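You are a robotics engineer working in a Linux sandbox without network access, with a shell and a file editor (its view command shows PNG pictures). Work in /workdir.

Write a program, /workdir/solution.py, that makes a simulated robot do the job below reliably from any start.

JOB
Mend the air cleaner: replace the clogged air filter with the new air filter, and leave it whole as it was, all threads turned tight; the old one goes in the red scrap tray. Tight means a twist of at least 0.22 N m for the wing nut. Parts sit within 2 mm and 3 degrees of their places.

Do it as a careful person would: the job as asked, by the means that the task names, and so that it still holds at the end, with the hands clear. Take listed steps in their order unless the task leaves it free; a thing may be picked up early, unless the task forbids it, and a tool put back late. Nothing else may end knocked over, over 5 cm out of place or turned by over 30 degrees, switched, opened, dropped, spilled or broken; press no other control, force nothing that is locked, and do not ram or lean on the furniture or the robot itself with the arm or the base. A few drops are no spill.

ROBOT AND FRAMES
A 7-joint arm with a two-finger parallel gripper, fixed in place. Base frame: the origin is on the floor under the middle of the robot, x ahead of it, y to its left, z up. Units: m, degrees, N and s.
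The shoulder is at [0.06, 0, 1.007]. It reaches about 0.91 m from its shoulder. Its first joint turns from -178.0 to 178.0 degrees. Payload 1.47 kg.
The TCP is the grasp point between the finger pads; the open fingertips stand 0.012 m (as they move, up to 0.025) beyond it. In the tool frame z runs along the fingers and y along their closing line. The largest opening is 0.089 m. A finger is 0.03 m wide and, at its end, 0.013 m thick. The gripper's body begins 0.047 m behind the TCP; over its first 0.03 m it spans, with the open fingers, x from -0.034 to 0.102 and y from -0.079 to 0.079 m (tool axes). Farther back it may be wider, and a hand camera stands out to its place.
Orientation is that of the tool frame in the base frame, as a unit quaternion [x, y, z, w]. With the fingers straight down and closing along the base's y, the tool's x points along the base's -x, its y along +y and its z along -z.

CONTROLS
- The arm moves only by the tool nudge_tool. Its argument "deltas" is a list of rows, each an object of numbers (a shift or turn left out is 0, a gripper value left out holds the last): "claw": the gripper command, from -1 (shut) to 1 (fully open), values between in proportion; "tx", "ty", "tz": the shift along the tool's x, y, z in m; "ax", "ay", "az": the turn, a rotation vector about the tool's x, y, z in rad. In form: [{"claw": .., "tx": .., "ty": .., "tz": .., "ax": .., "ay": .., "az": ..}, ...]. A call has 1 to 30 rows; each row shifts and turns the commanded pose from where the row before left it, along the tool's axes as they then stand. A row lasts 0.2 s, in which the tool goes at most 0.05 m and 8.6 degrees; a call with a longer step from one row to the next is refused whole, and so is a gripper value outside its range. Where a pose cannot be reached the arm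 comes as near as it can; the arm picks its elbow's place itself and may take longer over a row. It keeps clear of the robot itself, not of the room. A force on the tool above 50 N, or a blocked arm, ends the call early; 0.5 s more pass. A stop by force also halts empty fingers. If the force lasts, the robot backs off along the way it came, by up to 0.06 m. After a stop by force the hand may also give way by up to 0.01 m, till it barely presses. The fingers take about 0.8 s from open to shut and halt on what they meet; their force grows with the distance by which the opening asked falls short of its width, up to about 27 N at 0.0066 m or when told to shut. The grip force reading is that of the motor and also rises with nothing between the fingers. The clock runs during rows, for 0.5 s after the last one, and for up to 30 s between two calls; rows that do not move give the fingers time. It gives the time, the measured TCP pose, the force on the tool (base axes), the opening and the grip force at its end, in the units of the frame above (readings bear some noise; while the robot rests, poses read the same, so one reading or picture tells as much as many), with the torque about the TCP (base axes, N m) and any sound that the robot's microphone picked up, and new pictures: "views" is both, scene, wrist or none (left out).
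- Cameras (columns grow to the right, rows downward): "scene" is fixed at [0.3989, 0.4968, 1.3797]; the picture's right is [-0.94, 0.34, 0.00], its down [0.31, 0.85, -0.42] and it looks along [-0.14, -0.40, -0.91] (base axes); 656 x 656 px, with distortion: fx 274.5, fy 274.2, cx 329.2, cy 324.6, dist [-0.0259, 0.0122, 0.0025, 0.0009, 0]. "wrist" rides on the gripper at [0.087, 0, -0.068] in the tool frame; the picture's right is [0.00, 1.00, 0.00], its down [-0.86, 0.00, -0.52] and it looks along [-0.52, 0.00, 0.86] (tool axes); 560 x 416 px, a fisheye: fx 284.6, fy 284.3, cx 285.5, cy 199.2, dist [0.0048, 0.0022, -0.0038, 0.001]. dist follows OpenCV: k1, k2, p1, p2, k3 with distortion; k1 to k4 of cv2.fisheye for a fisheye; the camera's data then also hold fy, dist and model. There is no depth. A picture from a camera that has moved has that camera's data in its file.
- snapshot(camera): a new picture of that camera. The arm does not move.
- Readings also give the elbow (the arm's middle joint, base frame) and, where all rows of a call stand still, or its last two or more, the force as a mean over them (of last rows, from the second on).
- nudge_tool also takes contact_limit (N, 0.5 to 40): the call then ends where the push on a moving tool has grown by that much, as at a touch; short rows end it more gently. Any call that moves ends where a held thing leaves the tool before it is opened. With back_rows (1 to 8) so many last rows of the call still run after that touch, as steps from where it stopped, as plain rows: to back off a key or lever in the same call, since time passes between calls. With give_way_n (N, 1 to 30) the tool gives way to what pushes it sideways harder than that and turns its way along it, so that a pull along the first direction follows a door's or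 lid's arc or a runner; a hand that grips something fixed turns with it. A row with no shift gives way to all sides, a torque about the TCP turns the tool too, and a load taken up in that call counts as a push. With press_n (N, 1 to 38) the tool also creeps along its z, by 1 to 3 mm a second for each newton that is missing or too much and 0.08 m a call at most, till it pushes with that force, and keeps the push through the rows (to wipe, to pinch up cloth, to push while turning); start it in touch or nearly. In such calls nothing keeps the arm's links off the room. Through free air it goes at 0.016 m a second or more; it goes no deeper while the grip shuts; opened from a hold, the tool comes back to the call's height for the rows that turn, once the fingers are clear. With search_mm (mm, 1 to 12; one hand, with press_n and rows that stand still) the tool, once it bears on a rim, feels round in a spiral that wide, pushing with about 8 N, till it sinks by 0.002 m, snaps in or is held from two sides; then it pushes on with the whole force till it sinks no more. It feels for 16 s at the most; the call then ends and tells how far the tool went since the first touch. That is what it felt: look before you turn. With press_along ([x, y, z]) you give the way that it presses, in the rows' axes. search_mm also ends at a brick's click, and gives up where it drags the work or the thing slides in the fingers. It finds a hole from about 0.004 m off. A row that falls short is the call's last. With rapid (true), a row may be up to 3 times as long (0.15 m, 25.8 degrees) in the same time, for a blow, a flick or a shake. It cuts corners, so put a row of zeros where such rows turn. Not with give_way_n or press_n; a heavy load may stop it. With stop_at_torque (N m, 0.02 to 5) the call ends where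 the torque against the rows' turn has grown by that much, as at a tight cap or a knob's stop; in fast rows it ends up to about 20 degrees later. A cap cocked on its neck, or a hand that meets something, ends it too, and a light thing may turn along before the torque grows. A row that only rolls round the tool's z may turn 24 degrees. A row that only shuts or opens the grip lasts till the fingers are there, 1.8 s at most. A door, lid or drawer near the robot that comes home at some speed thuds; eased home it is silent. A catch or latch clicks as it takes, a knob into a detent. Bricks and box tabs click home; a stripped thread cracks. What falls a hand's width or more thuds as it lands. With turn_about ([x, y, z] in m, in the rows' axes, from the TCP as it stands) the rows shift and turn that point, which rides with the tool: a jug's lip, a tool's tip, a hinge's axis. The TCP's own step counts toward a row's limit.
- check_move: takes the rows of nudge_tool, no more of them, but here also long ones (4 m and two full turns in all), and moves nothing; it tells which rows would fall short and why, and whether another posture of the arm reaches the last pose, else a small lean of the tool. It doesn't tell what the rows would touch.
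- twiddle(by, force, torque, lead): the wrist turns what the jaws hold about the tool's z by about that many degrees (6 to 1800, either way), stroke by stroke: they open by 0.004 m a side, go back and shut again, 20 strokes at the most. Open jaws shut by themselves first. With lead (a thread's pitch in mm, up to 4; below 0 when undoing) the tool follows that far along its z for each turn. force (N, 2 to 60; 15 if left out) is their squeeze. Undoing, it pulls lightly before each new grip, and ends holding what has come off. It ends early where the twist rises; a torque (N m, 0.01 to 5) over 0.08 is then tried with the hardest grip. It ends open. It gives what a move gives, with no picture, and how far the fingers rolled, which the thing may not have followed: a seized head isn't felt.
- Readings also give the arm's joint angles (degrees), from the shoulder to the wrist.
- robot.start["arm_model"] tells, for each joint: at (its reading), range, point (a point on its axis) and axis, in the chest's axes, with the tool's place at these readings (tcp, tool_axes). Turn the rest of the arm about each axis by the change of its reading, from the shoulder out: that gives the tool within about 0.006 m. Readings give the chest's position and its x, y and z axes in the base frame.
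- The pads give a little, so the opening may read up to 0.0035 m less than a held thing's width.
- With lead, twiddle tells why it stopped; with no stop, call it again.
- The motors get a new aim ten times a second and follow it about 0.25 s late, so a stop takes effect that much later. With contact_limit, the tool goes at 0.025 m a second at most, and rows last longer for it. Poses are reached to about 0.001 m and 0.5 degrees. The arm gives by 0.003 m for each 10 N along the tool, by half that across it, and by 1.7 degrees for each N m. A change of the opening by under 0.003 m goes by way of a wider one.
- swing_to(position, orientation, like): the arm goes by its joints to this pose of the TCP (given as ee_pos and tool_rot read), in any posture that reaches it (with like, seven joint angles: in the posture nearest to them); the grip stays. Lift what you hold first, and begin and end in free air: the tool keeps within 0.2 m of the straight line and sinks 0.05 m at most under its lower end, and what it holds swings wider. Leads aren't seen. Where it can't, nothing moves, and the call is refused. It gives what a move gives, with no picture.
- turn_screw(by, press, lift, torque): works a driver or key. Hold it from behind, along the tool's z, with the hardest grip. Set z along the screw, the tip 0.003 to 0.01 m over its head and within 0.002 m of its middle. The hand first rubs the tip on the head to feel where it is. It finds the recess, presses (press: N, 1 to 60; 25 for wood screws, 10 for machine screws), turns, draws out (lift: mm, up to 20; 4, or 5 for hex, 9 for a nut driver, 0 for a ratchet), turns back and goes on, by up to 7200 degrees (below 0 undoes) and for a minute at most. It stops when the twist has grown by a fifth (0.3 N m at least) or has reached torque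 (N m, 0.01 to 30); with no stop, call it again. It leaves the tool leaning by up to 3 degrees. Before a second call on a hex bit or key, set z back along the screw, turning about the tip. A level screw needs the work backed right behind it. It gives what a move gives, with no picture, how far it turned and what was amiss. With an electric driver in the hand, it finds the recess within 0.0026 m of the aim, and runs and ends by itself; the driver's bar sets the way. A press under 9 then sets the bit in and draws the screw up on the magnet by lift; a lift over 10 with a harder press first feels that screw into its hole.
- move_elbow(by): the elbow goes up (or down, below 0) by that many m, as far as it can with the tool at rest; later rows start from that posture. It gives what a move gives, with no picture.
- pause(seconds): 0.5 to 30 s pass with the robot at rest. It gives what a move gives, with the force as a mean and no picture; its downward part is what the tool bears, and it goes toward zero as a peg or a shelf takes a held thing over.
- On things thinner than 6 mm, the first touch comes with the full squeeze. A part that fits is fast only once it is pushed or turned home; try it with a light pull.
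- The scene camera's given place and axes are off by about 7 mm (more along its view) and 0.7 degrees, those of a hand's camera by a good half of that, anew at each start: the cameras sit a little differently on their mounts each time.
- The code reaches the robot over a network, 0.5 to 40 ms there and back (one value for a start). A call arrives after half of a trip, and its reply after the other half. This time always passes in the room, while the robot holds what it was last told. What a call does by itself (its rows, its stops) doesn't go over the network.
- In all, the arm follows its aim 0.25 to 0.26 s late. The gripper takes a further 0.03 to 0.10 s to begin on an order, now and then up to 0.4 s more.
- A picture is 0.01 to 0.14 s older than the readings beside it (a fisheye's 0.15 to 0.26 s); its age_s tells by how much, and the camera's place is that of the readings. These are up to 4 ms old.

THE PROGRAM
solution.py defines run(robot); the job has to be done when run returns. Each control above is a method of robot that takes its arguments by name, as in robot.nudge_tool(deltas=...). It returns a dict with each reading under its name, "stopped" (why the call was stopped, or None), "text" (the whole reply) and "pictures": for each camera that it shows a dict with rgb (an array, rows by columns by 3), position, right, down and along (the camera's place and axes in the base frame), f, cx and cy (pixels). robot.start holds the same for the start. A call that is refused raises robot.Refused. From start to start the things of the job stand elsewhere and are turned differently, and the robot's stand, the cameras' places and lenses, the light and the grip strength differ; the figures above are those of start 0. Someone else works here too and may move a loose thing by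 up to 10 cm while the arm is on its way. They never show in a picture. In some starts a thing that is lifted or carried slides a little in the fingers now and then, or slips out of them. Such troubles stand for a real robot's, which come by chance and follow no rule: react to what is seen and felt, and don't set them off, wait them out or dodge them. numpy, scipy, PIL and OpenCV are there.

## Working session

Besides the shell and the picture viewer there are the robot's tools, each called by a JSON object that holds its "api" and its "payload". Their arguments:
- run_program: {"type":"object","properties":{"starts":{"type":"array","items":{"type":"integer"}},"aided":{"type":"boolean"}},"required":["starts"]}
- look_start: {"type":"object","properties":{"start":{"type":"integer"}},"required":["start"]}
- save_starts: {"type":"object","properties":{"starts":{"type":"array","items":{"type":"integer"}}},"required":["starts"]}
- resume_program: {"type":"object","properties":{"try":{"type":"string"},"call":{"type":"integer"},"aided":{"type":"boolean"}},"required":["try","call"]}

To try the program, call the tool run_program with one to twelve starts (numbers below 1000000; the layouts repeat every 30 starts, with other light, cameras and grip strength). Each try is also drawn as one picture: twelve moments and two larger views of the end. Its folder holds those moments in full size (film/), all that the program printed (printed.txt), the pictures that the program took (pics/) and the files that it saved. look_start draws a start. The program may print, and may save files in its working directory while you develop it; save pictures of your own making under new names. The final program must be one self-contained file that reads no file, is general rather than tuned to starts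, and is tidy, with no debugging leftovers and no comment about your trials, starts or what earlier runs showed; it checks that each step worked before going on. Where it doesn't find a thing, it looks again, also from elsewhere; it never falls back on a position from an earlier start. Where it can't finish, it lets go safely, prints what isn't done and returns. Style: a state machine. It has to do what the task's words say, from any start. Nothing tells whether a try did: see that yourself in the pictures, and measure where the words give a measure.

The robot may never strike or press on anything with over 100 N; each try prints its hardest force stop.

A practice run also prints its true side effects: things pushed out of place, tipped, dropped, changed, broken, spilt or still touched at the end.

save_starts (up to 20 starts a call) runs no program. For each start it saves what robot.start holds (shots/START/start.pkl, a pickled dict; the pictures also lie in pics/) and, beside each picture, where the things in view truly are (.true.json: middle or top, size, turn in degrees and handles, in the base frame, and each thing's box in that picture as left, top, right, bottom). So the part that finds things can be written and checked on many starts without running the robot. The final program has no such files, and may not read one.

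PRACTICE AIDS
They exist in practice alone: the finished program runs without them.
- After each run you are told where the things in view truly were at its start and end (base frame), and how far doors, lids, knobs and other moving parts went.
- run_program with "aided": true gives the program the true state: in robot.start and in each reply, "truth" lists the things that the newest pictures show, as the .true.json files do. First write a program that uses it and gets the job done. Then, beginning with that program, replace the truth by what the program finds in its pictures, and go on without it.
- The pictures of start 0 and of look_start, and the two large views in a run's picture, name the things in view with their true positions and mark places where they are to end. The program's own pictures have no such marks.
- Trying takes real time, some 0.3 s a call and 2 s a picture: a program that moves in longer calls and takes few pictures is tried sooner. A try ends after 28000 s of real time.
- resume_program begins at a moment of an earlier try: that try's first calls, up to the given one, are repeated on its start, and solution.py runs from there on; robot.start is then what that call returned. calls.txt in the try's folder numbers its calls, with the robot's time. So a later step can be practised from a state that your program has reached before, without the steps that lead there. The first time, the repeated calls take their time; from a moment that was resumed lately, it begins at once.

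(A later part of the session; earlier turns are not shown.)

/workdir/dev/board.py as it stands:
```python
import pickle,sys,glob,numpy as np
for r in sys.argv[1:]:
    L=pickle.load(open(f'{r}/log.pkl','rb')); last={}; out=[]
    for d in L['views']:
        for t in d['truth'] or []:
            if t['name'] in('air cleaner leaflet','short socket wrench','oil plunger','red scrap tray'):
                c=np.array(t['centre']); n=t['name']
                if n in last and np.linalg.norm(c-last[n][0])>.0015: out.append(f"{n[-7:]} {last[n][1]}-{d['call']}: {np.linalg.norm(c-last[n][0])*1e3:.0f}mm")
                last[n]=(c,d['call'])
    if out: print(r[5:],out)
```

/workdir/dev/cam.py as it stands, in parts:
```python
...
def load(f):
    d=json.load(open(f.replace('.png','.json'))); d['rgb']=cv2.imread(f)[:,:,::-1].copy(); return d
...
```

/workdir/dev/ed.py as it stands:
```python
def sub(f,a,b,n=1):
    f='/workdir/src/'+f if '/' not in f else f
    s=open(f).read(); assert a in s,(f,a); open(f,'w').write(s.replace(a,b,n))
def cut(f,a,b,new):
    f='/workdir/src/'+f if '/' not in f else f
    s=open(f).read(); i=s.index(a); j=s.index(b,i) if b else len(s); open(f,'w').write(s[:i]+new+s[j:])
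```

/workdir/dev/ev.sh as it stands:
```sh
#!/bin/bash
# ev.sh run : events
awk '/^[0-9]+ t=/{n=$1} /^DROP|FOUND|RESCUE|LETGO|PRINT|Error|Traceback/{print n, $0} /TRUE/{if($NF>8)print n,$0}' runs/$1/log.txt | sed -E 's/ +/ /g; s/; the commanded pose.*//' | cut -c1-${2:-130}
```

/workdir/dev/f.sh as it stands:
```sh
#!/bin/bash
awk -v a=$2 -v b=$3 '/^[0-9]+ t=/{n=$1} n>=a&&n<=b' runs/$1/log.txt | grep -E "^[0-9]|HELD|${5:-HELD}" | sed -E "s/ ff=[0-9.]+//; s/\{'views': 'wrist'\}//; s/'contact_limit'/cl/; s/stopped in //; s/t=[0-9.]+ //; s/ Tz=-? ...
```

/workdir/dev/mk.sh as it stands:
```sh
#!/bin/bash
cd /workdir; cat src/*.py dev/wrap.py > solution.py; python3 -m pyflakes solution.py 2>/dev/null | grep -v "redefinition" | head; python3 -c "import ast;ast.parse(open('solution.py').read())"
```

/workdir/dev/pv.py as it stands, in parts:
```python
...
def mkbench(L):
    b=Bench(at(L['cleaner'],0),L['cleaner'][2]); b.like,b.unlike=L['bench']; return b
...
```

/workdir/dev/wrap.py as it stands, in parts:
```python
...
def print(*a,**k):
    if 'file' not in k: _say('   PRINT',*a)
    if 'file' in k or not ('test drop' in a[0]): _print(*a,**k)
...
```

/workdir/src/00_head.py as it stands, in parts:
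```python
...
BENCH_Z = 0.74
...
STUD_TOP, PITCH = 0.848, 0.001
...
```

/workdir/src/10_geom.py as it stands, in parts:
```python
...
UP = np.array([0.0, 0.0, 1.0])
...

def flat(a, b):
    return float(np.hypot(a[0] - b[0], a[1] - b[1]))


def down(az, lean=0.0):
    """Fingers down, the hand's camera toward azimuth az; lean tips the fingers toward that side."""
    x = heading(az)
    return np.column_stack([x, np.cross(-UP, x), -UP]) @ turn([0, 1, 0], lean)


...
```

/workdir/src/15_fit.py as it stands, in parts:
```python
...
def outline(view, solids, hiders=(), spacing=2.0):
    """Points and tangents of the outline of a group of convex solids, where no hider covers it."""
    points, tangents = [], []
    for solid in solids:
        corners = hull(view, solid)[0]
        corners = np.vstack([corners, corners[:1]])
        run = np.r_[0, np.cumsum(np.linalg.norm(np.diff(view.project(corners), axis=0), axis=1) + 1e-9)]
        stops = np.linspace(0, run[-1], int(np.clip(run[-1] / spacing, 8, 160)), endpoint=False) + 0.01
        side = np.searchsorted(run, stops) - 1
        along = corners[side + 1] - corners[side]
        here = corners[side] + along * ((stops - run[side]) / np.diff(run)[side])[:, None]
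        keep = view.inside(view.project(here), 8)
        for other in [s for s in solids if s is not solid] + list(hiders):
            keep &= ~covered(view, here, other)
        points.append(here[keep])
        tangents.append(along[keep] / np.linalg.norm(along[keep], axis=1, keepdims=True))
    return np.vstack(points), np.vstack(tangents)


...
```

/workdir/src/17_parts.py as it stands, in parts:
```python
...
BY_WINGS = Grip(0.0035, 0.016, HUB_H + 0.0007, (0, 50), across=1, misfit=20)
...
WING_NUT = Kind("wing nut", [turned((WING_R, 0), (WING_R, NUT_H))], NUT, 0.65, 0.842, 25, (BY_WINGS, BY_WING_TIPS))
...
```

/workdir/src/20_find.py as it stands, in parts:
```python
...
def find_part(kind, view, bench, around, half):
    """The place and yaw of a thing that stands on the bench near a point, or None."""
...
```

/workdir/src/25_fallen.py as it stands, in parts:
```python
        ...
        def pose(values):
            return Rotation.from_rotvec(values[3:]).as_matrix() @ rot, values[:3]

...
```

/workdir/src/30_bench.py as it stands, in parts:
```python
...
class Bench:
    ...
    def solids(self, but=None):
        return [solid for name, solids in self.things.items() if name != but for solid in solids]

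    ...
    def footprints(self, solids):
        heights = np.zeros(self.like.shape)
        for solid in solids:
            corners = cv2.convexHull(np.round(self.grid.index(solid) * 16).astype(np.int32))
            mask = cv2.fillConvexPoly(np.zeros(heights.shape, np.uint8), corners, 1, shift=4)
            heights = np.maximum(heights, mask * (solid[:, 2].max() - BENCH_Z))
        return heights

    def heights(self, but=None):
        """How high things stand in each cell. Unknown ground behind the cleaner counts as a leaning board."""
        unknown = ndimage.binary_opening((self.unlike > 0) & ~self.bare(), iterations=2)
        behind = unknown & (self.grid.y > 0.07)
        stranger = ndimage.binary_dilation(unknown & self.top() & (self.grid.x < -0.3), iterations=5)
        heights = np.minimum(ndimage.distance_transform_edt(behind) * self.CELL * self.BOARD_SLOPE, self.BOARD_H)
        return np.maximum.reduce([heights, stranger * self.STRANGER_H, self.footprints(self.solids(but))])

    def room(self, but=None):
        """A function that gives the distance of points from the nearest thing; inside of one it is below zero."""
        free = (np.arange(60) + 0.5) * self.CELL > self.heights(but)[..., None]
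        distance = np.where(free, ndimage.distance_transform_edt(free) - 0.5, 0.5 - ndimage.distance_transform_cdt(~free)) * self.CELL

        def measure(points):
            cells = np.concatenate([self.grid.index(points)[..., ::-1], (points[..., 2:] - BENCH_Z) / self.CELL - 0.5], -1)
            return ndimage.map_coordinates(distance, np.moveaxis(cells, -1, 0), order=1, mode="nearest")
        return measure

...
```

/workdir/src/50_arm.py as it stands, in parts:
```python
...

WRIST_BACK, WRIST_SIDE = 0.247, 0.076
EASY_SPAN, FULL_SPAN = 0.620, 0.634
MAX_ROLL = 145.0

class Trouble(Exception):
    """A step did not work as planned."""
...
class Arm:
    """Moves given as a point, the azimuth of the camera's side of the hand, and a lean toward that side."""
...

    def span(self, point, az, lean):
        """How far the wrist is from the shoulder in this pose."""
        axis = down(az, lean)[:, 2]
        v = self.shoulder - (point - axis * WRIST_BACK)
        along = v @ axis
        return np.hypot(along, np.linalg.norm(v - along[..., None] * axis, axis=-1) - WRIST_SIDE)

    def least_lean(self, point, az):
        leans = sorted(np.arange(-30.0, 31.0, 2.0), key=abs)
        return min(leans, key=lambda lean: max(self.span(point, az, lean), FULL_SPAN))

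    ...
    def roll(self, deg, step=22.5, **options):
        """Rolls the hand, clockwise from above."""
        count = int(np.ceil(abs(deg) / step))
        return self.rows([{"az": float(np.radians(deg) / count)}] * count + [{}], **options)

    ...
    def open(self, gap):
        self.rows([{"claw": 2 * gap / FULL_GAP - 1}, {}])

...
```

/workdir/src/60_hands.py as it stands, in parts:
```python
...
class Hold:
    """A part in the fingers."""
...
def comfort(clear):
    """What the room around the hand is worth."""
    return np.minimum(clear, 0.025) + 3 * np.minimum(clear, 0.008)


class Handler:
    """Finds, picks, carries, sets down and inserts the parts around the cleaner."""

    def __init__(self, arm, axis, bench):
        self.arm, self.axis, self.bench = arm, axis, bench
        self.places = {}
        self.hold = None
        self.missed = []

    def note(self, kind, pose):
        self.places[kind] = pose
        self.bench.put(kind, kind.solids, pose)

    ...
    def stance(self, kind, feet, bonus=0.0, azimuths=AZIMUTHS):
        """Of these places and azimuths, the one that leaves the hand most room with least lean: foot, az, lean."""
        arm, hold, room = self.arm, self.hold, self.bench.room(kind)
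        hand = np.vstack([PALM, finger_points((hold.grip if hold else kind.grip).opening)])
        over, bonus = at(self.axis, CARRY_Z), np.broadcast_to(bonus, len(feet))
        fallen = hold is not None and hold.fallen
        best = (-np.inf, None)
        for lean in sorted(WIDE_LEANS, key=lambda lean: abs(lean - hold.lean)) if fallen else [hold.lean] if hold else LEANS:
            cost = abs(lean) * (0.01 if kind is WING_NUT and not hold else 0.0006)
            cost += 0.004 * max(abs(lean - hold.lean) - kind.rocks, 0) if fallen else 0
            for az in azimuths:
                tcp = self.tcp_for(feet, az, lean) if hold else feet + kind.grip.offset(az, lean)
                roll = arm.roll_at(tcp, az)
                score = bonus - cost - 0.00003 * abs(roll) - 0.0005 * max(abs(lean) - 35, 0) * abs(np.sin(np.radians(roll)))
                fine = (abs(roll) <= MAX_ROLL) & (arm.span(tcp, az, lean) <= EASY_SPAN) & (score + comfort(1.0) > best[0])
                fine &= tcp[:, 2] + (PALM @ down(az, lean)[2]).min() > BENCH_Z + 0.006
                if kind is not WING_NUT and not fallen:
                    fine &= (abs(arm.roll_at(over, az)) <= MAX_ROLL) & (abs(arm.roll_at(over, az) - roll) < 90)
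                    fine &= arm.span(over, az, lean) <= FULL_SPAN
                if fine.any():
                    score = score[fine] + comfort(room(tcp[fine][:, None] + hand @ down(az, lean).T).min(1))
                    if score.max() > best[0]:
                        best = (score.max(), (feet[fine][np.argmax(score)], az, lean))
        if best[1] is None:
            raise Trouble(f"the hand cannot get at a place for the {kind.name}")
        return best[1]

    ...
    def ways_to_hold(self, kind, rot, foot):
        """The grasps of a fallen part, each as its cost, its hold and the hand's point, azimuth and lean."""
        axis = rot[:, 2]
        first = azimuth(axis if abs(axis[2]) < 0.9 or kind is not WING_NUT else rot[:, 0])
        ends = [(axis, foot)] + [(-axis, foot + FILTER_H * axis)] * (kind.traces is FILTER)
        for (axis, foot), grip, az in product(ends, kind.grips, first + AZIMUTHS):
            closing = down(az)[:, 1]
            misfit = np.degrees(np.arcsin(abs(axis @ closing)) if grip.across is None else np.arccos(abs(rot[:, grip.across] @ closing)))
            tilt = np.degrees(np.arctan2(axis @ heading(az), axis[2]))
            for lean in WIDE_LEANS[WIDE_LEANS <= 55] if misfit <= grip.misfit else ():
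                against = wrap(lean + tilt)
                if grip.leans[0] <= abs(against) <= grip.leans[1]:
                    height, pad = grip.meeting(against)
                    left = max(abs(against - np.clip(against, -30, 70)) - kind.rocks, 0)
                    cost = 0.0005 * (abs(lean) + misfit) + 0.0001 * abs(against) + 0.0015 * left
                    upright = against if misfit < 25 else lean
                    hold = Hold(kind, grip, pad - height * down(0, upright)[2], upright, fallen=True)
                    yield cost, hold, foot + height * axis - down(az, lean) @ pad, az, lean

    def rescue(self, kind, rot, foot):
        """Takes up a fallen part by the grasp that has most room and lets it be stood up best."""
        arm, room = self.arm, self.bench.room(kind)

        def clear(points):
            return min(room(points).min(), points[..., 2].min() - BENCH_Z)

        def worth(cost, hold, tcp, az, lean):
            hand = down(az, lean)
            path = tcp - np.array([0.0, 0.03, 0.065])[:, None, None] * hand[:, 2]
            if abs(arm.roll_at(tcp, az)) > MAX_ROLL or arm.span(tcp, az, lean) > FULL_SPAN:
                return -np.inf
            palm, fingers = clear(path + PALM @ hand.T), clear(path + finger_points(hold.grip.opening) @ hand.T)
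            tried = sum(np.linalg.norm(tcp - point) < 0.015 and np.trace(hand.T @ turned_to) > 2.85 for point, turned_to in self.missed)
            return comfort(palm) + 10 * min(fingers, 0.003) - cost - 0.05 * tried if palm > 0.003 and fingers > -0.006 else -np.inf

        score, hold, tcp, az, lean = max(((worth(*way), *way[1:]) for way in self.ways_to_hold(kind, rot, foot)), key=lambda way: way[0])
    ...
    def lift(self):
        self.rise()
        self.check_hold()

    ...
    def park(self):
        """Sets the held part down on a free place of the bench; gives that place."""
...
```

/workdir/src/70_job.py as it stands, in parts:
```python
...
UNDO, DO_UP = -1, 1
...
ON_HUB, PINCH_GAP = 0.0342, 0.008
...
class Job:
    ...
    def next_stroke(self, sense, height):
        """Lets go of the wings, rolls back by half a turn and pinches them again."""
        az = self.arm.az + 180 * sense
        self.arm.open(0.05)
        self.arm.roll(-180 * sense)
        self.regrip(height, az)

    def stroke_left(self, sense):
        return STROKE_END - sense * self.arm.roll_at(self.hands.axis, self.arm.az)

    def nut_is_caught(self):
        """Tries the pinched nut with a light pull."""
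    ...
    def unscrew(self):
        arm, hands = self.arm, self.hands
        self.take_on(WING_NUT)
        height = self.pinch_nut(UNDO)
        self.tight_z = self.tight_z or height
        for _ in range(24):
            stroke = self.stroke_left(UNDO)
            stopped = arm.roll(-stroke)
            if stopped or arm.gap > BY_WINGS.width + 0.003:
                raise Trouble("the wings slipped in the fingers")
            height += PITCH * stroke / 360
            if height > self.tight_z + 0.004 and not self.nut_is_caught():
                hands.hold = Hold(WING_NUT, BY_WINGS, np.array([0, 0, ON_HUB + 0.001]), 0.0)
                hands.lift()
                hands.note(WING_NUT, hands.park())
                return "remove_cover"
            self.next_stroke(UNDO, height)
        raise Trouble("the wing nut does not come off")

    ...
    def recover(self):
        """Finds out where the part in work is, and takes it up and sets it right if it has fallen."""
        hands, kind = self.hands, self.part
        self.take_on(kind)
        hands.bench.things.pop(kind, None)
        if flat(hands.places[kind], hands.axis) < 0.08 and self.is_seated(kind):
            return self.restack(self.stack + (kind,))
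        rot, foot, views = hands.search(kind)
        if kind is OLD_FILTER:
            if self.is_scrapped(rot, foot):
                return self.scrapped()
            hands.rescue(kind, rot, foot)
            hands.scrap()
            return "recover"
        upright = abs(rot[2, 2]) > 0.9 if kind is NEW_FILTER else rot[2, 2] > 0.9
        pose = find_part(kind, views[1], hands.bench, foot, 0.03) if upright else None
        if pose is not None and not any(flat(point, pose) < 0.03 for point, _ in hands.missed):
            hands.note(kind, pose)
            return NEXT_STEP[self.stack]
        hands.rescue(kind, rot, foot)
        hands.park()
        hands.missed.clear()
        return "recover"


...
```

```bash
cd /workdir; cat dev/wrap.py dev/inject.py; for r in 019_start41 020_start41 021_start41; do ls runs/$r; head -c 600 runs/$r/printed.txt; done
```

```text
# ---- development logging
import pickle as _pk, traceback as _tb, inspect as _ins, time as _time
_log=open('log.txt','w'); _views=[]; _n=[0]; _truth={}
def _say(*a): print(*a,file=_log,flush=True)
def _f(v,k=1e3,d=1): return '['+' '.join(f'{x*k:.{d}f}' for x in v)+']'
def _stack(): return '/'.join(f.function for f in _ins.stack(0)[2:12][::-1] if f.function not in('run','rows','call','<module>','_call','_run_code','_run_module_code','run_path','_run_module_as_main','_look','_fit','<listcomp>','_lift2','_rel2','_carry2'))
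_c=Arm.call
def _call(self,control,**k):
    r=_c(self,control,**k); n=self.now; _n[0]+=1
    d=k.get('deltas'); o={a:b for a,b in k.items() if a not in('deltas','position','orientation','like')}
    _say(f"{_n[0]+1} t={n['t']} {_stack()} {len(d) if d else control} {o or ''} p={_f(self.pos)} az={wrap(self.az):.1f} L={self.lean:.1f} gap={self.gap*1e3:.1f} ff={n['finger_force']} F={_f(n.get('mean force',n['contact_force']),1)} Tz={n['ft_torque'][2]} q3={n['joint angles'][2]:.0f} q7={n['joint angles'][6]:.0f}",('STOP '+r[:90]) if r else '', ('HEARD '+str(n['heard'])) if n.get('heard') else '')
    if n.get('truth') and k.get('views'):
        for t in n['truth']:
            if t['name'] in('wing nut','air cleaner cover','new air filter','clogged air filter','red scrap tray'):
                s=(tuple(t['centre']),t['yaw'],t['tilt'])
                rel=self.rot.T@(np.array(t['centre'])-self.pos); held=np.linalg.norm(rel)<.05 and n['finger_force']>5
                if _truth.get(t['name'])!=s: _truth[t['name']]=s; _say('   HELD' if held else '   TRUE',t['name'],_f(rel) if held else _f(t['centre'],d=0),'yaw',t['yaw'],'tilt',t['tilt'])
    return r
Arm.call=_call
_l=Arm.look
def _look(self):
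    v=_l(self); _views.append(dict(call=_n[0]+1,where=_stack(),picture=v.picture,fingers=v.fingers,mount=self.mount,pos=self.pos,rot=self.rot,gap=self.gap,truth=self.now.get('truth'))); return v
Arm.look=_look
_fit0=fit
def fit(place,sights,guess,spread,reaches):
    x,q=_fit0(place,sights,guess,spread,reaches)
    if q>.3 and 'find_fallen' not in _stack(): _say('   fit','/'.join(_stack().split('/')[-2:]),np.round(x,4).tolist(),round(q,2))
    return x,q
_ff=find_fallen
def find_fallen(kind,views,bench,around):
    r=_ff(kind,views,bench,around); c=r[1]+r[0]@kind.middle
    for d in _views[-3:]: d['drop']=(kind.name,around,{getattr(k,'name',k):s for k,s in bench.things.items()})
    _say('   FOUND',kind.name,_f(c,d=0),'tilt',round(np.degrees(np.arccos(r[0][2,2]))),'toward',round(azimuth(r[0][:,2])),'merit',round(r[2],2),'from axis',round(flat(c,bench.grid.middle)*1e3)); return r
_lift=Handler.lift
def _lift2(self):
    h=self.hold
    if h.fallen: _say('   RESCUE',h.kind.name,'grip',h.kind.grips.index(h.grip),'against',round(h.lean),'lean',round(self.arm.lean),'gap',round(self.arm.gap*1e3,1))
    return _lift(self)
Handler.lift=_lift2
_rel=Handler.release
def _rel2(self):
    if self.hold.fallen: _say('   LETGO lean',round(self.arm.lean),'of',round(self.hold.lean))
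    return _rel(self)
Handler.release=_rel2
_print=print
def print(*a,**k):
    if 'file' not in k: _say('   PRINT',*a)
    if 'file' in k or not ('test drop' in a[0]): _print(*a,**k)
def run(robot):
    job=Job(robot)
    try: job.run()
    except Exception: _say(_tb.format_exc()); print(_tb.format_exc()[-400:])
    finally:
        for v in _views: v['picture']={k:x for k,x in v['picture'].items() if k!='rgb'}
        _pk.dump(dict(views=_views,cleaner=job.cleaner,mount=job.arm.mount,bench=job.hands and (job.hands.bench.like,job.hands.bench.unlike)),open('log.pkl','wb'))

# ---- practice: let go of parts on purpose at awkward spots
_rng=[None]; _done=set()
_carry=Handler.carry
def _carry2(self,foot,az,lean):
    arm,hold=self.arm,self.hold
    if _rng[0] is None: _rng[0]=np.random.default_rng(int(abs(self.axis[0])*1e8)%100000+SEED)
    rng=_rng[0]; back=flat(foot,self.axis)<0.01; key=(hold.kind.name,back)
    if not hold.fallen and key not in _done and key in DROPS:
        _done.add(key); lo,hi=DROPS[key]; d=rng.uniform(lo,hi)
        other=arm.pos if back else foot; way=heading(azimuth(at(other,0)-self.axis)); v=-way if back else way
        p=at(self.tcp_for(self.axis+way*d,arm.az),CARRY_Z)
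        if d<0.006:
            p=self.tcp_for(at(self.axis+way*d,STUD_TOP+rng.uniform(.005,.04)),arm.az); self.travel(arm.within_reach(p,arm.az,lean),arm.az,lean)
            arm.robot.nudge_tool(deltas=[{'claw':2*(arm.gap+0.009)/FULL_GAP-1},{},{}])
        else:
            self.travel(arm.within_reach(p-v*min(0.04,0.04 if back else d),arm.az,lean),arm.az,lean)
            rows=arm.line(arm.within_reach(p+v*0.02,arm.az,lean),arm.az,lean,0.021); rows[min(1,len(rows)-1) if back or d>.03 else 0]['claw']=2*(arm.gap+0.009)/FULL_GAP-1
            arm.robot.nudge_tool(deltas=rows+[{}]*3)
        _n[0]+=1; arm.rows([{}]); _say('DROP',key,round(d*1e3)); raise Slip('test drop')
    return _carry(self,foot,az,lean)
Handler.carry=_carry2
calls.txt
film
film.png
pics
printed.txt
solution.py
roll 889.3 0.0 0.7 -0.04 [(0.855, -22.0, 0)]  
roll 890.3 0.0 -1.1 -0.02 [(0.855, -22.0, 0)]  
roll 890.0 0.0 0.9 0.01 [(0.855, -22.0, 0)]  
roll 890.0 0.0 -0.1 0.0 [(0.855, -22.0, 0)]  
roll 889.9 0.0 -0.4 -0.02 [(0.855, -22.0, 0)]  
roll 889.5 0.0 -0.1 0.01 [(0.855, -22.0, 0)]  
up 891.8 0.0 -0.4 0.0 [(0.855, -22.0, 0)]  
up 893.9 0.0 0.4 -0.03 [(0.855, -22.0, 0)]  
up 895.9 0.0 0.0 0.02 [(0.855, -22.0, 0)]  
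up 897.8 0.0 -0.3 0.02 [(0.855, -22.0, 0)]  
calls.txt
film
film.png
pics
printed.txt
solution.py
start 889.4 8.7 0.3 -0.02 [(0.855, -22.0, 0)]  
roll 890.1 8.7 -0.9 0.0 [(0.855, -22.0, 0)]  
roll 889.7 8.7 -0.4 -0.03 [(0.855, -22.0, 0)]  
roll 889.9 8.7 0.3 -0.01 [(0.855, -22.0, 0)]  
roll 890.4 8.7 -0.3 0.0 [(0.855, -22.0, 0)]  
roll 890.1 8.7 0.0 -0.01 [(0.855, -22.0, 0)]  
roll 889.9 8.7 0.2 -0.02 [(0.855, -22.0, 0)]  
up 891.8 8.7 0.3 -0.01 [(0.855, -22.0, 0)]  
up 893.9 8.7 0.4 -0.03 [(0.855, -22.0, 0)]  
up 895.9 8.7 -0.6 -0.01 [(0.855, -22.0, 0)]  
up 898.1 8.7 0.0 0.01 [(0.855, -22.0, 0)]  
calls.txt
film
film.png
pics
printed.txt
solution.py
dropped 939.4 12.7 -0.5 -0.01 0.857 -15.0 0
pinched 882.7 3.3 0.5 0.04 0.857 -15.0 0
roll  882.9 6.3 0.0 -0.84 0.857 -13.0 0
roll  883.1 10.8 0.2 -0.94 0.857 -13.0 0
roll  883.2 15.7 0.0 -1.06 0.857 -13.0 0
roll  883.6 21.3 0.3 -1.38 0.857 -13.0 0
up  885.4 3.7 -0.3 0.03 0.858 20.0 1
up  887.7 3.7 -1.0 -0.02 0.86 20.0 1
up  889.7 3.7 -0.4 -0.01 0.862 20.0 1
dropped 904.6 12.9 0.3 0.01 0.857 20.0 0
pinched 882.9 3.6 -0.4 -0.11 0.857 20.0 0
roll  883.1 7.0 0.7 -0.85 0.857 20.0 0
roll  883.4 11.7 0.0 -0.92 0.857 20.0 0
roll  883.3 16.9 0.3 -1.09 0.857 20.0 0
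roll  883.2 22.1 2.2 -0.99 0.857 20.0 
```

```bash
cd /workdir; cp -r src src_v2; cat > /tmp/e.py <<'E'
exec(open('/workdir/dev/ed.py').read())
# 1. nut at the thread's end
cut('70_job.py','        for _ in range(24):\n            stroke = self.stroke_left(UNDO)','        raise Trouble("the wing nut does not come off")','''        for strokes in range(24):
            if height > self.tight_z + 0.004 and not self.nut_is_caught():
                hands.hold = Hold(WING_NUT, BY_WINGS, np.array([0, 0, ON_HUB + 0.001]), 0.0)
                hands.lift()
                hands.note(WING_NUT, hands.park())
                return "remove_cover"
            if strokes:
                self.next_stroke(UNDO, height)
            stroke, near_end = self.stroke_left(UNDO), height > self.tight_z + 0.003
            stopped = arm.roll(-stroke, stop_at_torque=0.25) if near_end else arm.roll(-stroke)
            if not near_end and (stopped or arm.gap > BY_WINGS.width + 0.003):
                raise Trouble("the wings slipped in the fingers")
            height += PITCH * (stroke - self.stroke_left(UNDO)) / 360
''')
# 2. forearm
sub('50_arm.py','WRIST_BACK, WRIST_SIDE = 0.247, 0.076\n','WRIST_BACK, WRIST_SIDE = 0.247, 0.076\nUPPER_ARM, FOREARM, FOREARM_R = 0.298, 0.351, 0.05\n')
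cut('50_arm.py','    def span(self, point, az, lean):','    def least_lean','''    def wrist(self, point, az, lean):
        """Where the wrist is in this pose."""
        axis = down(az, lean)[:, 2]
        v = self.shoulder - point
        return point - WRIST_BACK * axis + WRIST_SIDE * unit(v - (v @ axis)[..., None] * axis)

    def span(self, point, az, lean):
        return np.linalg.norm(self.wrist(point, az, lean) - self.shoulder, axis=-1)

    def forearm(self, point, az, lean):
        """Points along the forearm in this pose, with the elbow up."""
        wrist = self.wrist(point, az, lean)
        back, span = unit(self.shoulder - wrist), self.span(point, az, lean)[..., None]
        cosine = np.clip((FOREARM ** 2 + span ** 2 - UPPER_ARM ** 2) / (2 * FOREARM * span), -1, 1)
        along = cosine * back + np.sqrt(1 - cosine ** 2) * unit(UP - back[..., 2:] * back)
        return wrist[..., None, :] + np.linspace(0, 0.2, 6)[:, None] * along[..., None, :]

''')
sub('10_geom.py','def flat(a, b):','def unit(v):\n    return v / np.linalg.norm(v, axis=-1, keepdims=True)\n\n\ndef flat(a, b):')
sub('15_fit.py','tangents.append(along[keep] / np.linalg.norm(along[keep], axis=1, keepdims=True))','tangents.append(unit(along[keep]))') if 'tangents.append(along[keep]' in open('/workdir/src/15_fit.py').read() else sub('10_geom.py','tangents.append(along[keep] / np.linalg.norm(along[keep], axis=1, keepdims=True))','tangents.append(unit(along[keep]))')
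# 3. room from given heights
cut('30_bench.py','    def room(self, but=None):','        distance = np.where','''    def room(self, heights):
        """A function that gives the distance of points from things of these heights; inside of one it is below zero."""
        free = (np.arange(70) + 0.5) * self.CELL > heights[..., None]
''')
sub('25_fallen.py','bench.room(kind)','bench.room(bench.footprints(bench.solids(kind)))')
sub('60_hands.py','self.arm, self.hold, self.bench.room(kind)','self.arm, self.hold, self.bench.room(self.bench.heights(kind))')
sub('60_hands.py','self.arm, self.bench.room(kind)','self.arm, self.bench.room(self.bench.heights(kind))')
E
python3 /tmp/e.py
cat > /tmp/t24.py <<'E'
import re
exec(open('/workdir/dev/pv.py').read()); exec(open('/workdir/src/50_arm.py').read())
a=Arm.__new__(Arm); a.shoulder=np.array([0.06,0,1.007])
for r in sys.argv[1:]:
    L=pickle.load(open(f'{r}/log.pkl','rb')); b=mkbench(L); room=b.room(b.heights())
    s0=pickle.load(open(f'/workdir/shots/{int(r.split("start")[1])%30}/start.pkl','rb')) if 0 else None
    out=[]
    for l in open(f'{r}/log.txt'):
        m=re.match(r'(\d+) t=\S+ (\S+) .*p=\[(\S+) (\S+) (\S+)\] az=(\S+) L=(\S+)',l)
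        if m:
            p=np.array([float(m[k]) for k in (3,4,5)])/1e3; c=room(a.forearm(p,float(m[6]),float(m[7]))).min()-FOREARM_R
            out.append((round(c*1e3),int(m[1]),m[2][-30:],round(float(m[7]))))
    sh=(a.shoulder-b.grid.middle)@b.grid.rot
    print(r[5:],'shoulder in bench',sh[:2].round(2),sorted(out)[:1] if 'start45' not in r else [o[:2]+o[3:] for o in out if o[0]<15])
E
python3 /tmp/t24.py runs/015_* runs/017_* runs/018_*; python3 dev/board.py runs/018_*
```

```text
015_start30 shoulder in bench [ 0.22 -0.53] [(167, 218, 'fit_cover/pick/grasp/feel', 15)]
015_start31 shoulder in bench [0.04 0.62] [(27, 6, 'measure/look', 0)]
015_start33 shoulder in bench [0.17 0.62] [(25, 159, 'emove_cover/park/set_down/feel', 21)]
015_start34 shoulder in bench [ 0.12 -0.49] [(171, 145, 'emove_cover/park/set_down/feel', 4)]
015_start35 shoulder in bench [0.03 0.62] [(27, 2, 'survey/go', 0)]
015_start36 shoulder in bench [0.33 0.57] [(-19, 230, 'fit_cover/pick/grasp/feel', 35)]
015_start37 shoulder in bench [0.28 0.55] [(58, 184, 'fit_filter/pick/grasp/feel', 20)]
015_start38 shoulder in bench [0.27 0.57] [(48, 211, 'fit_cover/pick/grasp/feel', 15)]
017_start40 shoulder in bench [0.29 0.57] [(4, 204, 'recover/park/set_down/feel', 75)]
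017_start44 shoulder in bench [0.18 0.6 ] [(27, 2, 'survey/go', 0)]
018_start41 shoulder in bench [0.17 0.61] [(27, 2, 'survey/go', 0)]
018_start45 shoulder in bench [0.29 0.57] [(-50, 319, 70), (-50, 320, 70), (-55, 321, 70), (-55, 322, 70), (-50, 323, 70), (2, 324, 70), (12, 344, 30), (12, 345, 30), (12, 346, 30), (12, 347, 30), (-3, 409, 55), (-19, 410, 56), (-4, 411, 55), (-4, 412, 55), (10, 413, 55), (6, 430, 55), (7, 431, 55), (-4, 432, 55), (7, 433, 55), (7, 434, 55), (-5, 452, 55), (-25, 453, 55), (-7, 454, 55), (-6, 455, 55), (8, 456, 55)]
018_start46 shoulder in bench [0.28 0.57] [(27, 280, 'ter/fit_part/pick/travel/go/go', 10)]
018_start48 shoulder in bench [ 0.28 -0.38] [(92, 245, 'recover/rescue/settle', -45)]
018_start45 ['leaflet 318-320: 34mm', 'leaflet 320-329: 13mm', 'leaflet 403-420: 4mm', 'leaflet 446-463: 3mm']
018_start46 ['leaflet 183-192: 6mm']
```

```bash
cd /workdir; cat > /tmp/e.py <<'E'
exec(open('/workdir/dev/ed.py').read())
sub('60_hands.py','''                    score = score[fine] + comfort(room(tcp[fine][:, None] + hand @ down(az, lean).T).min(1))
''','''                    score = score[fine] + comfort(room(tcp[fine][:, None] + hand @ down(az, lean).T).min(1))
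                    score -= cramp(room(arm.forearm(tcp[fine], az, lean)).min(1))
''')
sub('60_hands.py','''class Handler:''','''def cramp(clear):
    """What it costs that the forearm's middle comes so near to something."""
    return np.where(clear > 0.015, 3 * np.maximum(FOREARM_R + 0.005 - clear, 0), np.inf)


class Handler:''')
sub('60_hands.py','''            return comfort(palm) + 10 * min(fingers, 0.003) - cost - 0.05 * tried if palm > 0.003 and fingers > -0.006 else -np.inf
''','''            cost += 0.05 * tried + cramp(clear(arm.forearm(tcp, az, lean)))
            return comfort(palm) + 10 * min(fingers, 0.003) - cost if palm > 0.003 and fingers > -0.006 else -np.inf
''')
sub('60_hands.py','0.0001 * abs(against) + 0.0015 * left','0.0001 * abs(against) + 0.0025 * left')
sub('70_job.py','''        pose = find_part(kind, views[1], hands.bench, foot, 0.03) if upright else None
''','''        on_bench = (foot + rot @ kind.middle - kind.middle)[2] < BENCH_Z + 0.008
        pose = find_part(kind, views[1], hands.bench, foot, 0.03) if upright and on_bench else None
''')
E
python3 /tmp/e.py; dev/mk.sh
```

```text
(no output)
```

{"api": "run_program", "payload": {"starts": [60,61,62,63,64,65,66,67,68,69,70,71], "aided": true}}

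```text
start 60: the program ran to its end; ended at 641 s after 384 calls; force stops 0; side effects: none; picture: runs/022_start60/film.png
truly, at the start (base frame, m): new air filter middle [0.506, 0.442, 0.775], turned -76.0 degrees; air cleaner cover middle [0.585, 0.23, 0.814], turned -90.0 degrees; wing nut middle [0.585, 0.23, 0.851], turned -90.0 degrees; scrap top [0.591, 0.022, 0.744], turned -82.0 degrees; red scrap tray middle [0.591, 0.022, 0.756], turned -82.0 degrees
truly, at the end (base frame, m): air cleaner cover middle [0.585, 0.23, 0.814], turned -91.0 degrees; wing nut middle [0.585, 0.23, 0.851], turned 111.0 degrees; clogged air filter middle [0.592, 0.02, 0.779], turned -90.0 degrees; scrap top [0.591, 0.022, 0.744], turned -82.0 degrees; air cleaner leaflet middle [0.793, 0.235, 0.873], turned -90.0 degrees; red scrap tray middle [0.591, 0.022, 0.756], turned -82.0 degrees; short socket wrench middle [0.65, 0.62, 0.807], turned 0.0 degrees; oil plunger middle [0.52, 0.594, 0.756], turned -90.0 degrees; rotor screw middle [0.52, 0.632, 0.755], turned -90.0 degrees
The air cleaner is mended.

start 61: the program ran to its end; ended at 712 s after 402 calls; force stops 0; side effects: none; picture: runs/022_start61/film.png
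truly, at the start (base frame, m): new air filter middle [0.625, 0.278, 0.775], turned 180.0 degrees; air cleaner cover middle [0.527, 0.414, 0.814], turned 135.0 degrees; wing nut middle [0.527, 0.414, 0.851], turned 135.0 degrees; scrap top [0.399, 0.542, 0.744], turned 122.0 degrees; air cleaner leaflet middle [0.404, 0.22, 0.873], turned 139.0 degrees
truly, at the end (base frame, m): air cleaner cover middle [0.527, 0.414, 0.814], turned 151.0 degrees; wing nut middle [0.527, 0.414, 0.851], turned 133.0 degrees; clogged air filter middle [0.395, 0.541, 0.779], turned 135.0 degrees; scrap top [0.399, 0.542, 0.744], turned 122.0 degrees; air cleaner leaflet middle [0.404, 0.22, 0.873], turned 139.0 degrees; red scrap tray middle [0.399, 0.542, 0.756], turned 122.0 degrees; short socket wrench middle [0.757, 0.092, 0.807], turned -135.0 degrees
start_nut: the wing nut is not in the fingers
The air cleaner is mended.

start 62: the program ran to its end; ended at 660 s after 385 calls; force stops 0; side effects: none; picture: runs/022_start62/film.png
truly, at the start (base frame, m): new air filter middle [0.069, 0.569, 0.775], turned -143.0 degrees; air cleaner cover middle [0.251, 0.506, 0.814], turned -45.0 degrees; wing nut middle [0.251, 0.506, 0.851], turned -45.0 degrees; scrap top [0.391, 0.327, 0.744], turned -46.0 degrees; oil plunger middle [-0.052, 0.717, 0.756], turned -45.0 degrees
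truly, at the end (base frame, m): air cleaner cover middle [0.251, 0.506, 0.814], turned -45.0 degrees; wing nut middle [0.251, 0.506, 0.851], turned -25.0 degrees; clogged air filter middle [0.395, 0.33, 0.779], turned -92.0 degrees; scrap top [0.391, 0.327, 0.744], turned -46.0 degrees; air cleaner leaflet middle [0.406, 0.64, 0.873], turned -43.0 degrees; red scrap tray middle [0.391, 0.327, 0.756], turned -46.0 degrees; short socket wrench middle [0.021, 0.827, 0.807], turned 45.0 degrees; oil plunger middle [-0.052, 0.717, 0.756], turned -45.0 degrees
scrap_old: a part slipped out of the fingers
The air cleaner is mended.

start 63: the program ran to its end; ended at 644 s after 388 calls; force stops 0; side effects: none; picture: runs/022_start63/film.png
truly, at the start (base frame, m): new air filter middle [0.373, 0.597, 0.775], turned 151.0 degrees; air cleaner cover middle [0.23, 0.615, 0.814], turned 180.0 degrees; wing nut middle [0.23, 0.615, 0.851], turned -180.0 degrees; scrap top [0.03, 0.621, 0.744], turned 168.0 degrees; air cleaner leaflet middle [0.23, 0.374, 0.873], turned 180.0 degrees; red scrap tray middle [0.03, 0.621, 0.756], turned 168.0 degrees
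truly, at the end (base frame, m): air cleaner cover middle [0.23, 0.615, 0.814], turned 178.0 degrees; wing nut middle [0.23, 0.615, 0.851], turned -20.0 degrees; clogged air filter middle [0.031, 0.619, 0.779], turned -180.0 degrees; scrap top [0.03, 0.621, 0.744], turned 168.0 degrees; air cleaner leaflet middle [0.23, 0.374, 0.873], turned 180.0 degrees; red scrap tray middle [0.03, 0.621, 0.756], turned 168.0 degrees; short socket wrench middle [0.62, 0.55, 0.807], turned -90.0 degrees
tighten: the wing nut is not on the stud
The air cleaner is mended.

start 64: the program ran to its end; ended at 701 s after 406 calls; force stops 0; side effects: none; picture: runs/022_start64/film.png
truly, at the start (base frame, m): new air filter middle [0.193, 0.538, 0.775], turned -105.0 degrees; air cleaner cover middle [0.322, 0.435, 0.814], turned -45.0 degrees; wing nut middle [0.322, 0.435, 0.851], turned -45.0 degrees; scrap top [0.437, 0.285, 0.744], turned -42.0 degrees; air cleaner leaflet middle [0.422, 0.61, 0.873], turned -47.0 degrees; oil plunger middle [0.018, 0.646, 0.756], turned -45.0 degrees; short socket wrench middle [0.092, 0.757, 0.807], turned 45.0 degrees; rotor screw middle [-0.008, 0.673, 0.755], turned -45.0 degrees; rotor screw middle [-0.034, 0.699, 0.755], turned -45.0 degrees; red scrap tray middle [0.437, 0.285, 0.756], turned -42.0 degrees; rotor screw middle [-0.059, 0.724, 0.755], turned -45.0 degrees
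truly, at the end (base frame, m): air cleaner cover middle [0.321, 0.435, 0.814], turned -45.0 degrees; wing nut middle [0.322, 0.435, 0.851], turned -37.0 degrees; clogged air filter middle [0.441, 0.289, 0.779], turned -45.0 degrees; scrap top [0.437, 0.285, 0.744], turned -42.0 degrees; air cleaner leaflet middle [0.422, 0.61, 0.873], turned -47.0 degrees; red scrap tray middle [0.437, 0.285, 0.756], turned -42.0 degrees; short socket wrench middle [0.092, 0.757, 0.807], turned 45.0 degrees; oil plunger middle [0.018, 0.646, 0.756], turned -45.0 degrees
The air cleaner is mended.

start 65: the program ran to its end; ended at 670 s after 377 calls; force stops 0; side effects: none; picture: runs/022_start65/film.png
truly, at the start (base frame, m): new air filter middle [0.645, 0.305, 0.775], turned 160.0 degrees; air cleaner cover middle [0.527, 0.414, 0.814], turned 135.0 degrees; wing nut middle [0.527, 0.414, 0.851], turned 135.0 degrees; scrap top [0.422, 0.554, 0.744], turned 148.0 degrees; air cleaner leaflet middle [0.357, 0.243, 0.873], turned 135.0 degrees; red scrap tray middle [0.422, 0.554, 0.756], turned 148.0 degrees
truly, at the end (base frame, m): air cleaner cover middle [0.526, 0.414, 0.814], turned 135.0 degrees; wing nut middle [0.527, 0.414, 0.851], turned -51.0 degrees; clogged air filter middle [0.42, 0.555, 0.779], turned -180.0 degrees; scrap top [0.422, 0.554, 0.744], turned 148.0 degrees; air cleaner leaflet middle [0.357, 0.243, 0.873], turned 135.0 degrees; red scrap tray middle [0.422, 0.554, 0.756], turned 148.0 degrees; short socket wrench middle [0.757, 0.092, 0.807], turned -135.0 degrees
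The air cleaner is mended.

start 66: the program ran to its end; ended at 634 s after 380 calls; force stops 0; side effects: none; picture: runs/022_start66/film.png
truly, at the start (base frame, m): new air filter middle [0.769, 0.02, 0.775], turned 178.0 degrees; air cleaner cover middle [0.704, 0.166, 0.814], turned 135.0 degrees; wing nut middle [0.704, 0.166, 0.851], turned 135.0 degrees; scrap top [0.583, 0.284, 0.744], turned 122.0 degrees; red scrap tray middle [0.583, 0.284, 0.756], turned 122.0 degrees; air cleaner leaflet middle [0.562, -0.017, 0.873], turned 135.0 degrees
truly, at the end (base frame, m): air cleaner cover middle [0.704, 0.166, 0.814], turned 151.0 degrees; wing nut middle [0.704, 0.166, 0.851], turned -78.0 degrees; clogged air filter middle [0.584, 0.283, 0.779], turned -135.0 degrees; air cleaner leaflet middle [0.562, -0.017, 0.873], turned 135.0 degrees; red scrap tray middle [0.583, 0.284, 0.756], turned 122.0 degrees
The air cleaner is mended.

start 67: the program ran to its end; ended at 657 s after 391 calls; force stops 0; side effects: none; picture: runs/022_start67/film.png
truly, at the start (base frame, m): new air filter middle [0.687, -0.44, 0.775], turned 115.0 degrees; air cleaner cover middle [0.615, -0.28, 0.814], turned 90.0 degrees; wing nut middle [0.615, -0.28, 0.851], turned 90.0 degrees; scrap top [0.607, -0.099, 0.744], turned 100.0 degrees; air cleaner leaflet middle [0.395, -0.394, 0.873], turned 88.0 degrees; red scrap tray middle [0.607, -0.099, 0.756], turned 100.0 degrees
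truly, at the end (base frame, m): air cleaner cover middle [0.615, -0.28, 0.814], turned 89.0 degrees; wing nut middle [0.615, -0.28, 0.851], turned -121.0 degrees; clogged air filter middle [0.612, -0.1, 0.779], turned 90.0 degrees; scrap top [0.607, -0.099, 0.744], turned 100.0 degrees; red scrap tray middle [0.607, -0.099, 0.756], turned 100.0 degrees; air cleaner leaflet middle [0.395, -0.394, 0.873], turned 88.0 degrees; short socket wrench middle [0.55, -0.67, 0.807], turned 180.0 degrees; oil plunger middle [0.68, -0.644, 0.756], turned 90.0 degrees; rotor screw middle [0.68, -0.682, 0.755], turned 90.0 degrees
The air cleaner is mended.

start 68: the program ran to its end; ended at 701 s after 415 calls; force stops 0; side effects: none; picture: runs/022_start68/film.png
truly, at the start (base frame, m): new air filter middle [0.115, -0.68, 0.775], turned 25.0 degrees; air cleaner cover middle [0.272, -0.598, 0.814], turned 45.0 degrees; wing nut middle [0.272, -0.598, 0.851], turned 45.0 degrees; scrap top [0.401, -0.449, 0.744], turned 61.0 degrees; air cleaner leaflet middle [0.111, -0.429, 0.873], turned 46.0 degrees
truly, at the end (base frame, m): air cleaner cover middle [0.273, -0.597, 0.814], turned 45.0 degrees; wing nut middle [0.272, -0.598, 0.851], turned -165.0 degrees; clogged air filter middle [0.4, -0.445, 0.779], turned 75.0 degrees; scrap top [0.401, -0.449, 0.744], turned 61.0 degrees; air cleaner leaflet middle [0.111, -0.429, 0.873], turned 46.0 degrees; red scrap tray middle [0.401, -0.449, 0.756], turned 61.0 degrees; short socket wrench middle [-0.05, -0.827, 0.807], turned 135.0 degrees; oil plunger middle [0.061, -0.901, 0.756], turned 45.0 degrees; rotor screw middle [0.034, -0.928, 0.755], turned 45.0 degrees
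fit_cover: a part slipped out of the fingers
The air cleaner is mended.

start 69: the program ran to its end; ended at 661 s after 391 calls; force stops 0; side effects: none; picture: runs/022_start69/film.png
truly, at the start (base frame, m): new air filter middle [0.71, -0.389, 0.775], turned -12.0 degrees; air cleaner cover middle [0.615, -0.23, 0.814], turned 90.0 degrees; wing nut middle [0.615, -0.23, 0.851], turned 90.0 degrees; scrap top [0.622, -0.03, 0.744], turned 108.0 degrees; air cleaner leaflet middle [0.388, -0.243, 0.873], turned 88.0 degrees; short socket wrench middle [0.55, -0.62, 0.807], turned 180.0 degrees
truly, at the end (base frame, m): air cleaner cover middle [0.615, -0.231, 0.814], turned 90.0 degrees; wing nut middle [0.615, -0.23, 0.851], turned -116.0 degrees; clogged air filter middle [0.62, -0.031, 0.779], turned 90.0 degrees; scrap top [0.622, -0.03, 0.744], turned 108.0 degrees; air cleaner leaflet middle [0.388, -0.243, 0.873], turned 88.0 degrees; red scrap tray middle [0.622, -0.03, 0.756], turned 108.0 degrees; short socket wrench middle [0.55, -0.62, 0.807], turned 180.0 degrees; oil plunger middle [0.68, -0.594, 0.756], turned 90.0 degrees; rotor screw middle [0.68, -0.632, 0.755], turned 90.0 degrees
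The air cleaner is mended.

start 70: the program ran to its end; ended at 635 s after 366 calls; force stops 0; side effects: none; picture: runs/022_start70/film.png
truly, at the start (base frame, m): new air filter middle [0.783, 0.119, 0.775], turned -130.0 degrees; air cleaner cover middle [0.668, 0.202, 0.814], turned 135.0 degrees; wing nut middle [0.668, 0.202, 0.851], turned 135.0 degrees; scrap top [0.537, 0.325, 0.744], turned 146.0 degrees; air cleaner leaflet middle [0.491, 0.051, 0.873], turned 137.0 degrees; red scrap tray middle [0.537, 0.325, 0.756], turned 146.0 degrees
truly, at the end (base frame, m): air cleaner cover middle [0.669, 0.202, 0.814], turned 138.0 degrees; wing nut middle [0.668, 0.202, 0.851], turned -76.0 degrees; clogged air filter middle [0.54, 0.325, 0.779], turned 136.0 degrees; air cleaner leaflet middle [0.491, 0.051, 0.873], turned 137.0 degrees; red scrap tray middle [0.537, 0.325, 0.756], turned 146.0 degrees
The air cleaner is mended.

start 71: the program ran to its end; ended at 951 s after 514 calls; force stops 0; side effects: none; picture: runs/022_start71/film.png
truly, at the start (base frame, m): new air filter middle [0.401, 0.614, 0.775], turned -28.0 degrees; air cleaner cover middle [0.23, 0.615, 0.814], turned 180.0 degrees; wing nut middle [0.23, 0.615, 0.851], turned 180.0 degrees; scrap top [0.051, 0.606, 0.744], turned -175.0 degrees; air cleaner leaflet middle [0.23, 0.374, 0.873], turned 180.0 degrees
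truly, at the end (base frame, m): air cleaner cover middle [0.23, 0.616, 0.814], turned -178.0 degrees; wing nut middle [0.23, 0.615, 0.851], turned -20.0 degrees; clogged air filter middle [0.054, 0.611, 0.779], turned -135.0 degrees; scrap top [0.051, 0.606, 0.744], turned -175.0 degrees; air cleaner leaflet middle [0.23, 0.374, 0.873], turned 180.0 degrees; red scrap tray middle [0.051, 0.606, 0.756], turned -175.0 degrees; short socket wrench middle [0.62, 0.55, 0.807], turned -90.0 degrees; oil plunger middle [0.594, 0.68, 0.756], turned 180.0 degrees
start_nut: the wing nut is not in the fingers
start_nut: a part slipped out of the fingers
recover: a part slipped out of the fingers
The air cleaner is mended.
```

```bash
cd /workdir; for s in 60 61 62 63 64 65 66 67 68 69 70 71; do echo -n "$s: "; grep -E "snug" runs/022_start$s/log.txt | tail -20 | awk '{for(i=1;i<=NF;i++) if($i ~ /^Tz=/) printf "%s ", substr($i,4)}'; echo; done; for s in 61 62 63 68 71; do echo == $s; dev/ev.sh 022_start$s; done; python3 dev/board.py runs/022_*
```

```text
60: 0.34 0.24 0.29 0.23 0.16 0.43 0.24 0.34 0.18 0.21 0.57 0.5 0.41 0.31 0.21 0.65 0.57 0.52 0.4 0.32 
61: 0.3 0.34 0.15 0.23 0.08 0.47 0.23 0.34 0.21 0.17 0.45 0.44 0.36 0.26 0.14 0.52 0.41 0.43 0.41 0.39 
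62: 0.37 0.25 0.21 0.27 0.23 0.47 0.43 0.31 0.21 0.12 0.63 0.48 0.3 0.35 0.34 0.65 0.59 0.46 0.38 0.36 
63: 0.45 0.35 0.23 0.29 0.12 0.51 0.31 0.38 0.24 0.23 0.58 0.4 0.44 0.26 0.3 0.67 0.66 0.53 0.4 0.46 
64: 0.55 0.27 0.34 0.33 0.24 0.4 0.4 0.33 0.38 0.29 0.64 0.47 0.41 0.3 0.28 0.67 0.67 0.62 0.57 0.54 
65: 0.42 0.36 0.22 0.26 0.3 0.59 0.37 0.26 0.19 0.09 0.58 0.4 0.46 0.26 0.21 0.66 0.58 0.63 0.54 0.44 
66: 0.37 0.32 0.26 0.26 0.12 0.38 0.41 0.17 0.28 0.19 0.54 0.34 0.38 0.3 0.18 0.66 0.53 0.48 0.28 0.26 
67: 0.4 0.3 0.26 0.21 0.23 0.59 0.38 0.33 0.26 0.2 0.6 0.41 0.3 0.31 0.37 0.66 0.62 0.57 0.43 0.36 
68: 0.41 0.34 0.21 0.21 0.22 0.47 0.46 0.37 0.19 0.23 0.57 0.52 0.31 0.37 0.23 0.59 0.65 0.61 0.45 0.5 
69: 0.42 0.35 0.19 0.14 0.27 0.53 0.42 0.26 0.33 0.24 0.48 0.46 0.39 0.33 0.3 0.66 0.51 0.48 0.35 0.29 
70: 0.39 0.39 0.23 0.19 0.23 0.52 0.32 0.32 0.31 0.19 0.56 0.47 0.34 0.29 0.25 0.6 0.62 0.52 0.42 0.36 
71: 0.39 0.32 0.2 0.2 0.13 0.49 0.41 0.41 0.3 0.18 0.53 0.57 0.37 0.29 0.19 0.68 0.62 0.65 0.45 0.56 
== 61
256 PRINT start_nut: the wing nut is not in the fingers
265 FOUND wing nut [631 354 750] tilt 2 toward -113 merit 0.81 from axis 121
402 PRINT The air cleaner is mended.
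== 62
157 PRINT scrap_old: a part slipped out of the fingers
385 PRINT The air cleaner is mended.
== 63
269 PRINT tighten: the wing nut is not on the stud
388 PRINT The air cleaner is mended.
== 68
228 PRINT fit_cover: a part slipped out of the fingers
237 FOUND cover [203 -741 767] tilt 4 toward -30 merit 0.75 from axis 159
415 PRINT The air cleaner is mended.
== 71
257 PRINT start_nut: the wing nut is not in the fingers
268 FOUND wing nut [362 547 749] tilt 0 toward -178 merit 0.7 from axis 149
287 PRINT start_nut: a part slipped out of the fingers
292 TRUE wing nut [338 563 746] yaw -110.0 tilt 123
296 FOUND wing nut [338 563 746] tilt 124 toward 159 merit 0.78 from axis 121
302 RESCUE wing nut grip 1 against 139 lean 15 gap 9.2
304 PRINT recover: a part slipped out of the fingers
307 TRUE wing nut [336 562 747] yaw 158.0 tilt 90
311 FOUND wing nut [335 561 747] tilt 96 toward 68 merit 0.88 from axis 119
317 RESCUE wing nut grip 1 against 0 lean 0 gap 13.6
326 LETGO lean 0 of 0
333 TRUE wing nut [358 549 747] yaw 169.0 tilt 90
337 FOUND wing nut [357 547 747] tilt 95 toward 80 merit 0.87 from axis 145
345 RESCUE wing nut grip 1 against 96 lean 0 gap 37.4
359 LETGO lean 70 of 96
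369 FOUND wing nut [345 576 749] tilt 10 toward -84 merit 0.66 from axis 121
514 PRINT The air cleaner is mended.
```

```bash
cd /workdir; dev/f.sh 022_start63 262 273 200 'fit|TRUE'; for s in 60 61 62 63 64 65 66 67 68 69 70 71; do echo -n "$s: "; awk '/^[0-9]+ t=/{if(m)printf "%s ", m; m=0} /fit .*nut_on_stud/{if($NF>m)m=$NF} END{print m}' runs/022_start$s/log.txt; done
```

```text
262 nut_is_caught/weight pause {'seconds': 0.5} p=[230.1 614.6 882.1] az=-65.9 L=0.0 gap=3.5 F=[3.2 1.4 -4.4] q3=-18 q7=134 
263 nut_is_caught 1 p=[230.1 614.6 882.1] az=-65.9 L=0.0 gap=3.5 F=[1.9 -0.8 -2.1] q3=-18 q7=134 
264 release/open 2 p=[228.7 615.0 883.1] az=-65.9 L=-0.1 gap=20.1 F=[0.5 -0.0 -0.3] q3=-18 q7=134 
265 release/rise/feel 6 {cl: 12.0} p=[228.6 615.5 908.1] az=-65.9 L=-0.1 gap=20.1 F=[-0.1 0.5 -0.9] q3=-18 q7=134 
266 release/rise/go/go 4 p=[228.1 614.5 940.3] az=-65.9 L=-0.2 gap=20.1 F=[0.1 -0.3 0.4] q3=-18 q7=134 
267 pinch_nut/nut_on_stud/travel/feel 6 {cl: 5.0} p=[229.9 615.8 915.1] az=-65.9 L=-0.1 gap=20.1 F=[0.1 0.2 0.2] q3=-18 q7=134 
268 pinch_nut/nut_on_stud/open 2 p=[229.9 615.9 915.0] az=-65.9 L=0.4 gap=50.0 F=[-0.0 0.1 0.1] q3=-18 q7=135 
269 pinch_nut/nut_on_stud/look 1 p=[229.9 615.9 915.1] az=-65.9 L=0.4 gap=50.0 F=[0.2 -0.1 0.2] q3=-18 q7=135 
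 TRUE wing nut [230 615 856] yaw 114.0 tilt 0
 fit pinch_nut/nut_on_stud [0.8456, 113.3726] 0.45
 fit pinch_nut/nut_on_stud [0.8455, 113.2755] 0.45
 fit pinch_nut/nut_on_stud [0.8455, 113.5049] 0.43
270 open 2 p=[229.9 615.9 915.0] az=-65.9 L=0.4 gap=64.7 F=[0.0 0.1 -0.2] q3=-18 q7=135 
271 rise/go/go 3 p=[231.7 615.9 940.4] az=-65.9 L=0.1 gap=64.7 F=[0.1 0.2 0.3] q3=-18 q7=135 
272 is_seated/nut_on_stud/travel/feel 6 {cl: 5.0} p=[228.5 615.1 914.1] az=-65.9 L=0.1 gap=64.7 F=[-0.2 -0.7 0.3] q3=-20 q7=134 
273 is_seated/nut_on_stud/look 1 p=[228.5 615.0 914.0] az=-65.9 L=0.1 gap=64.7 F=[-0.1 0.0 -0.2] q3=-20 q7=134 
 fit is_seated/nut_on_stud [0.8458, 113.9926] 0.58
 fit is_seated/nut_on_stud [0.8457, 114.0007] 0.57
60: 0.95 0.99 0.97 0
61: 0.83 0.76 0.97 0
62: 1.0 1.0 0.93 0
63: 0.57 0.45 0.58 0.59 0.92 0
64: 0.94 0.84 0.97 0
65: 0.97 0.87 0.93 0
66: 0.9 0.84 0.94 0
67: 0.83 0.82 0.96 0
68: 0.85 0.92 0.89 0
69: 0.88 0.91 0.96 0
70: 0.67 0.62 0.87 0
71: 0.88 0.72 0.96 0
```

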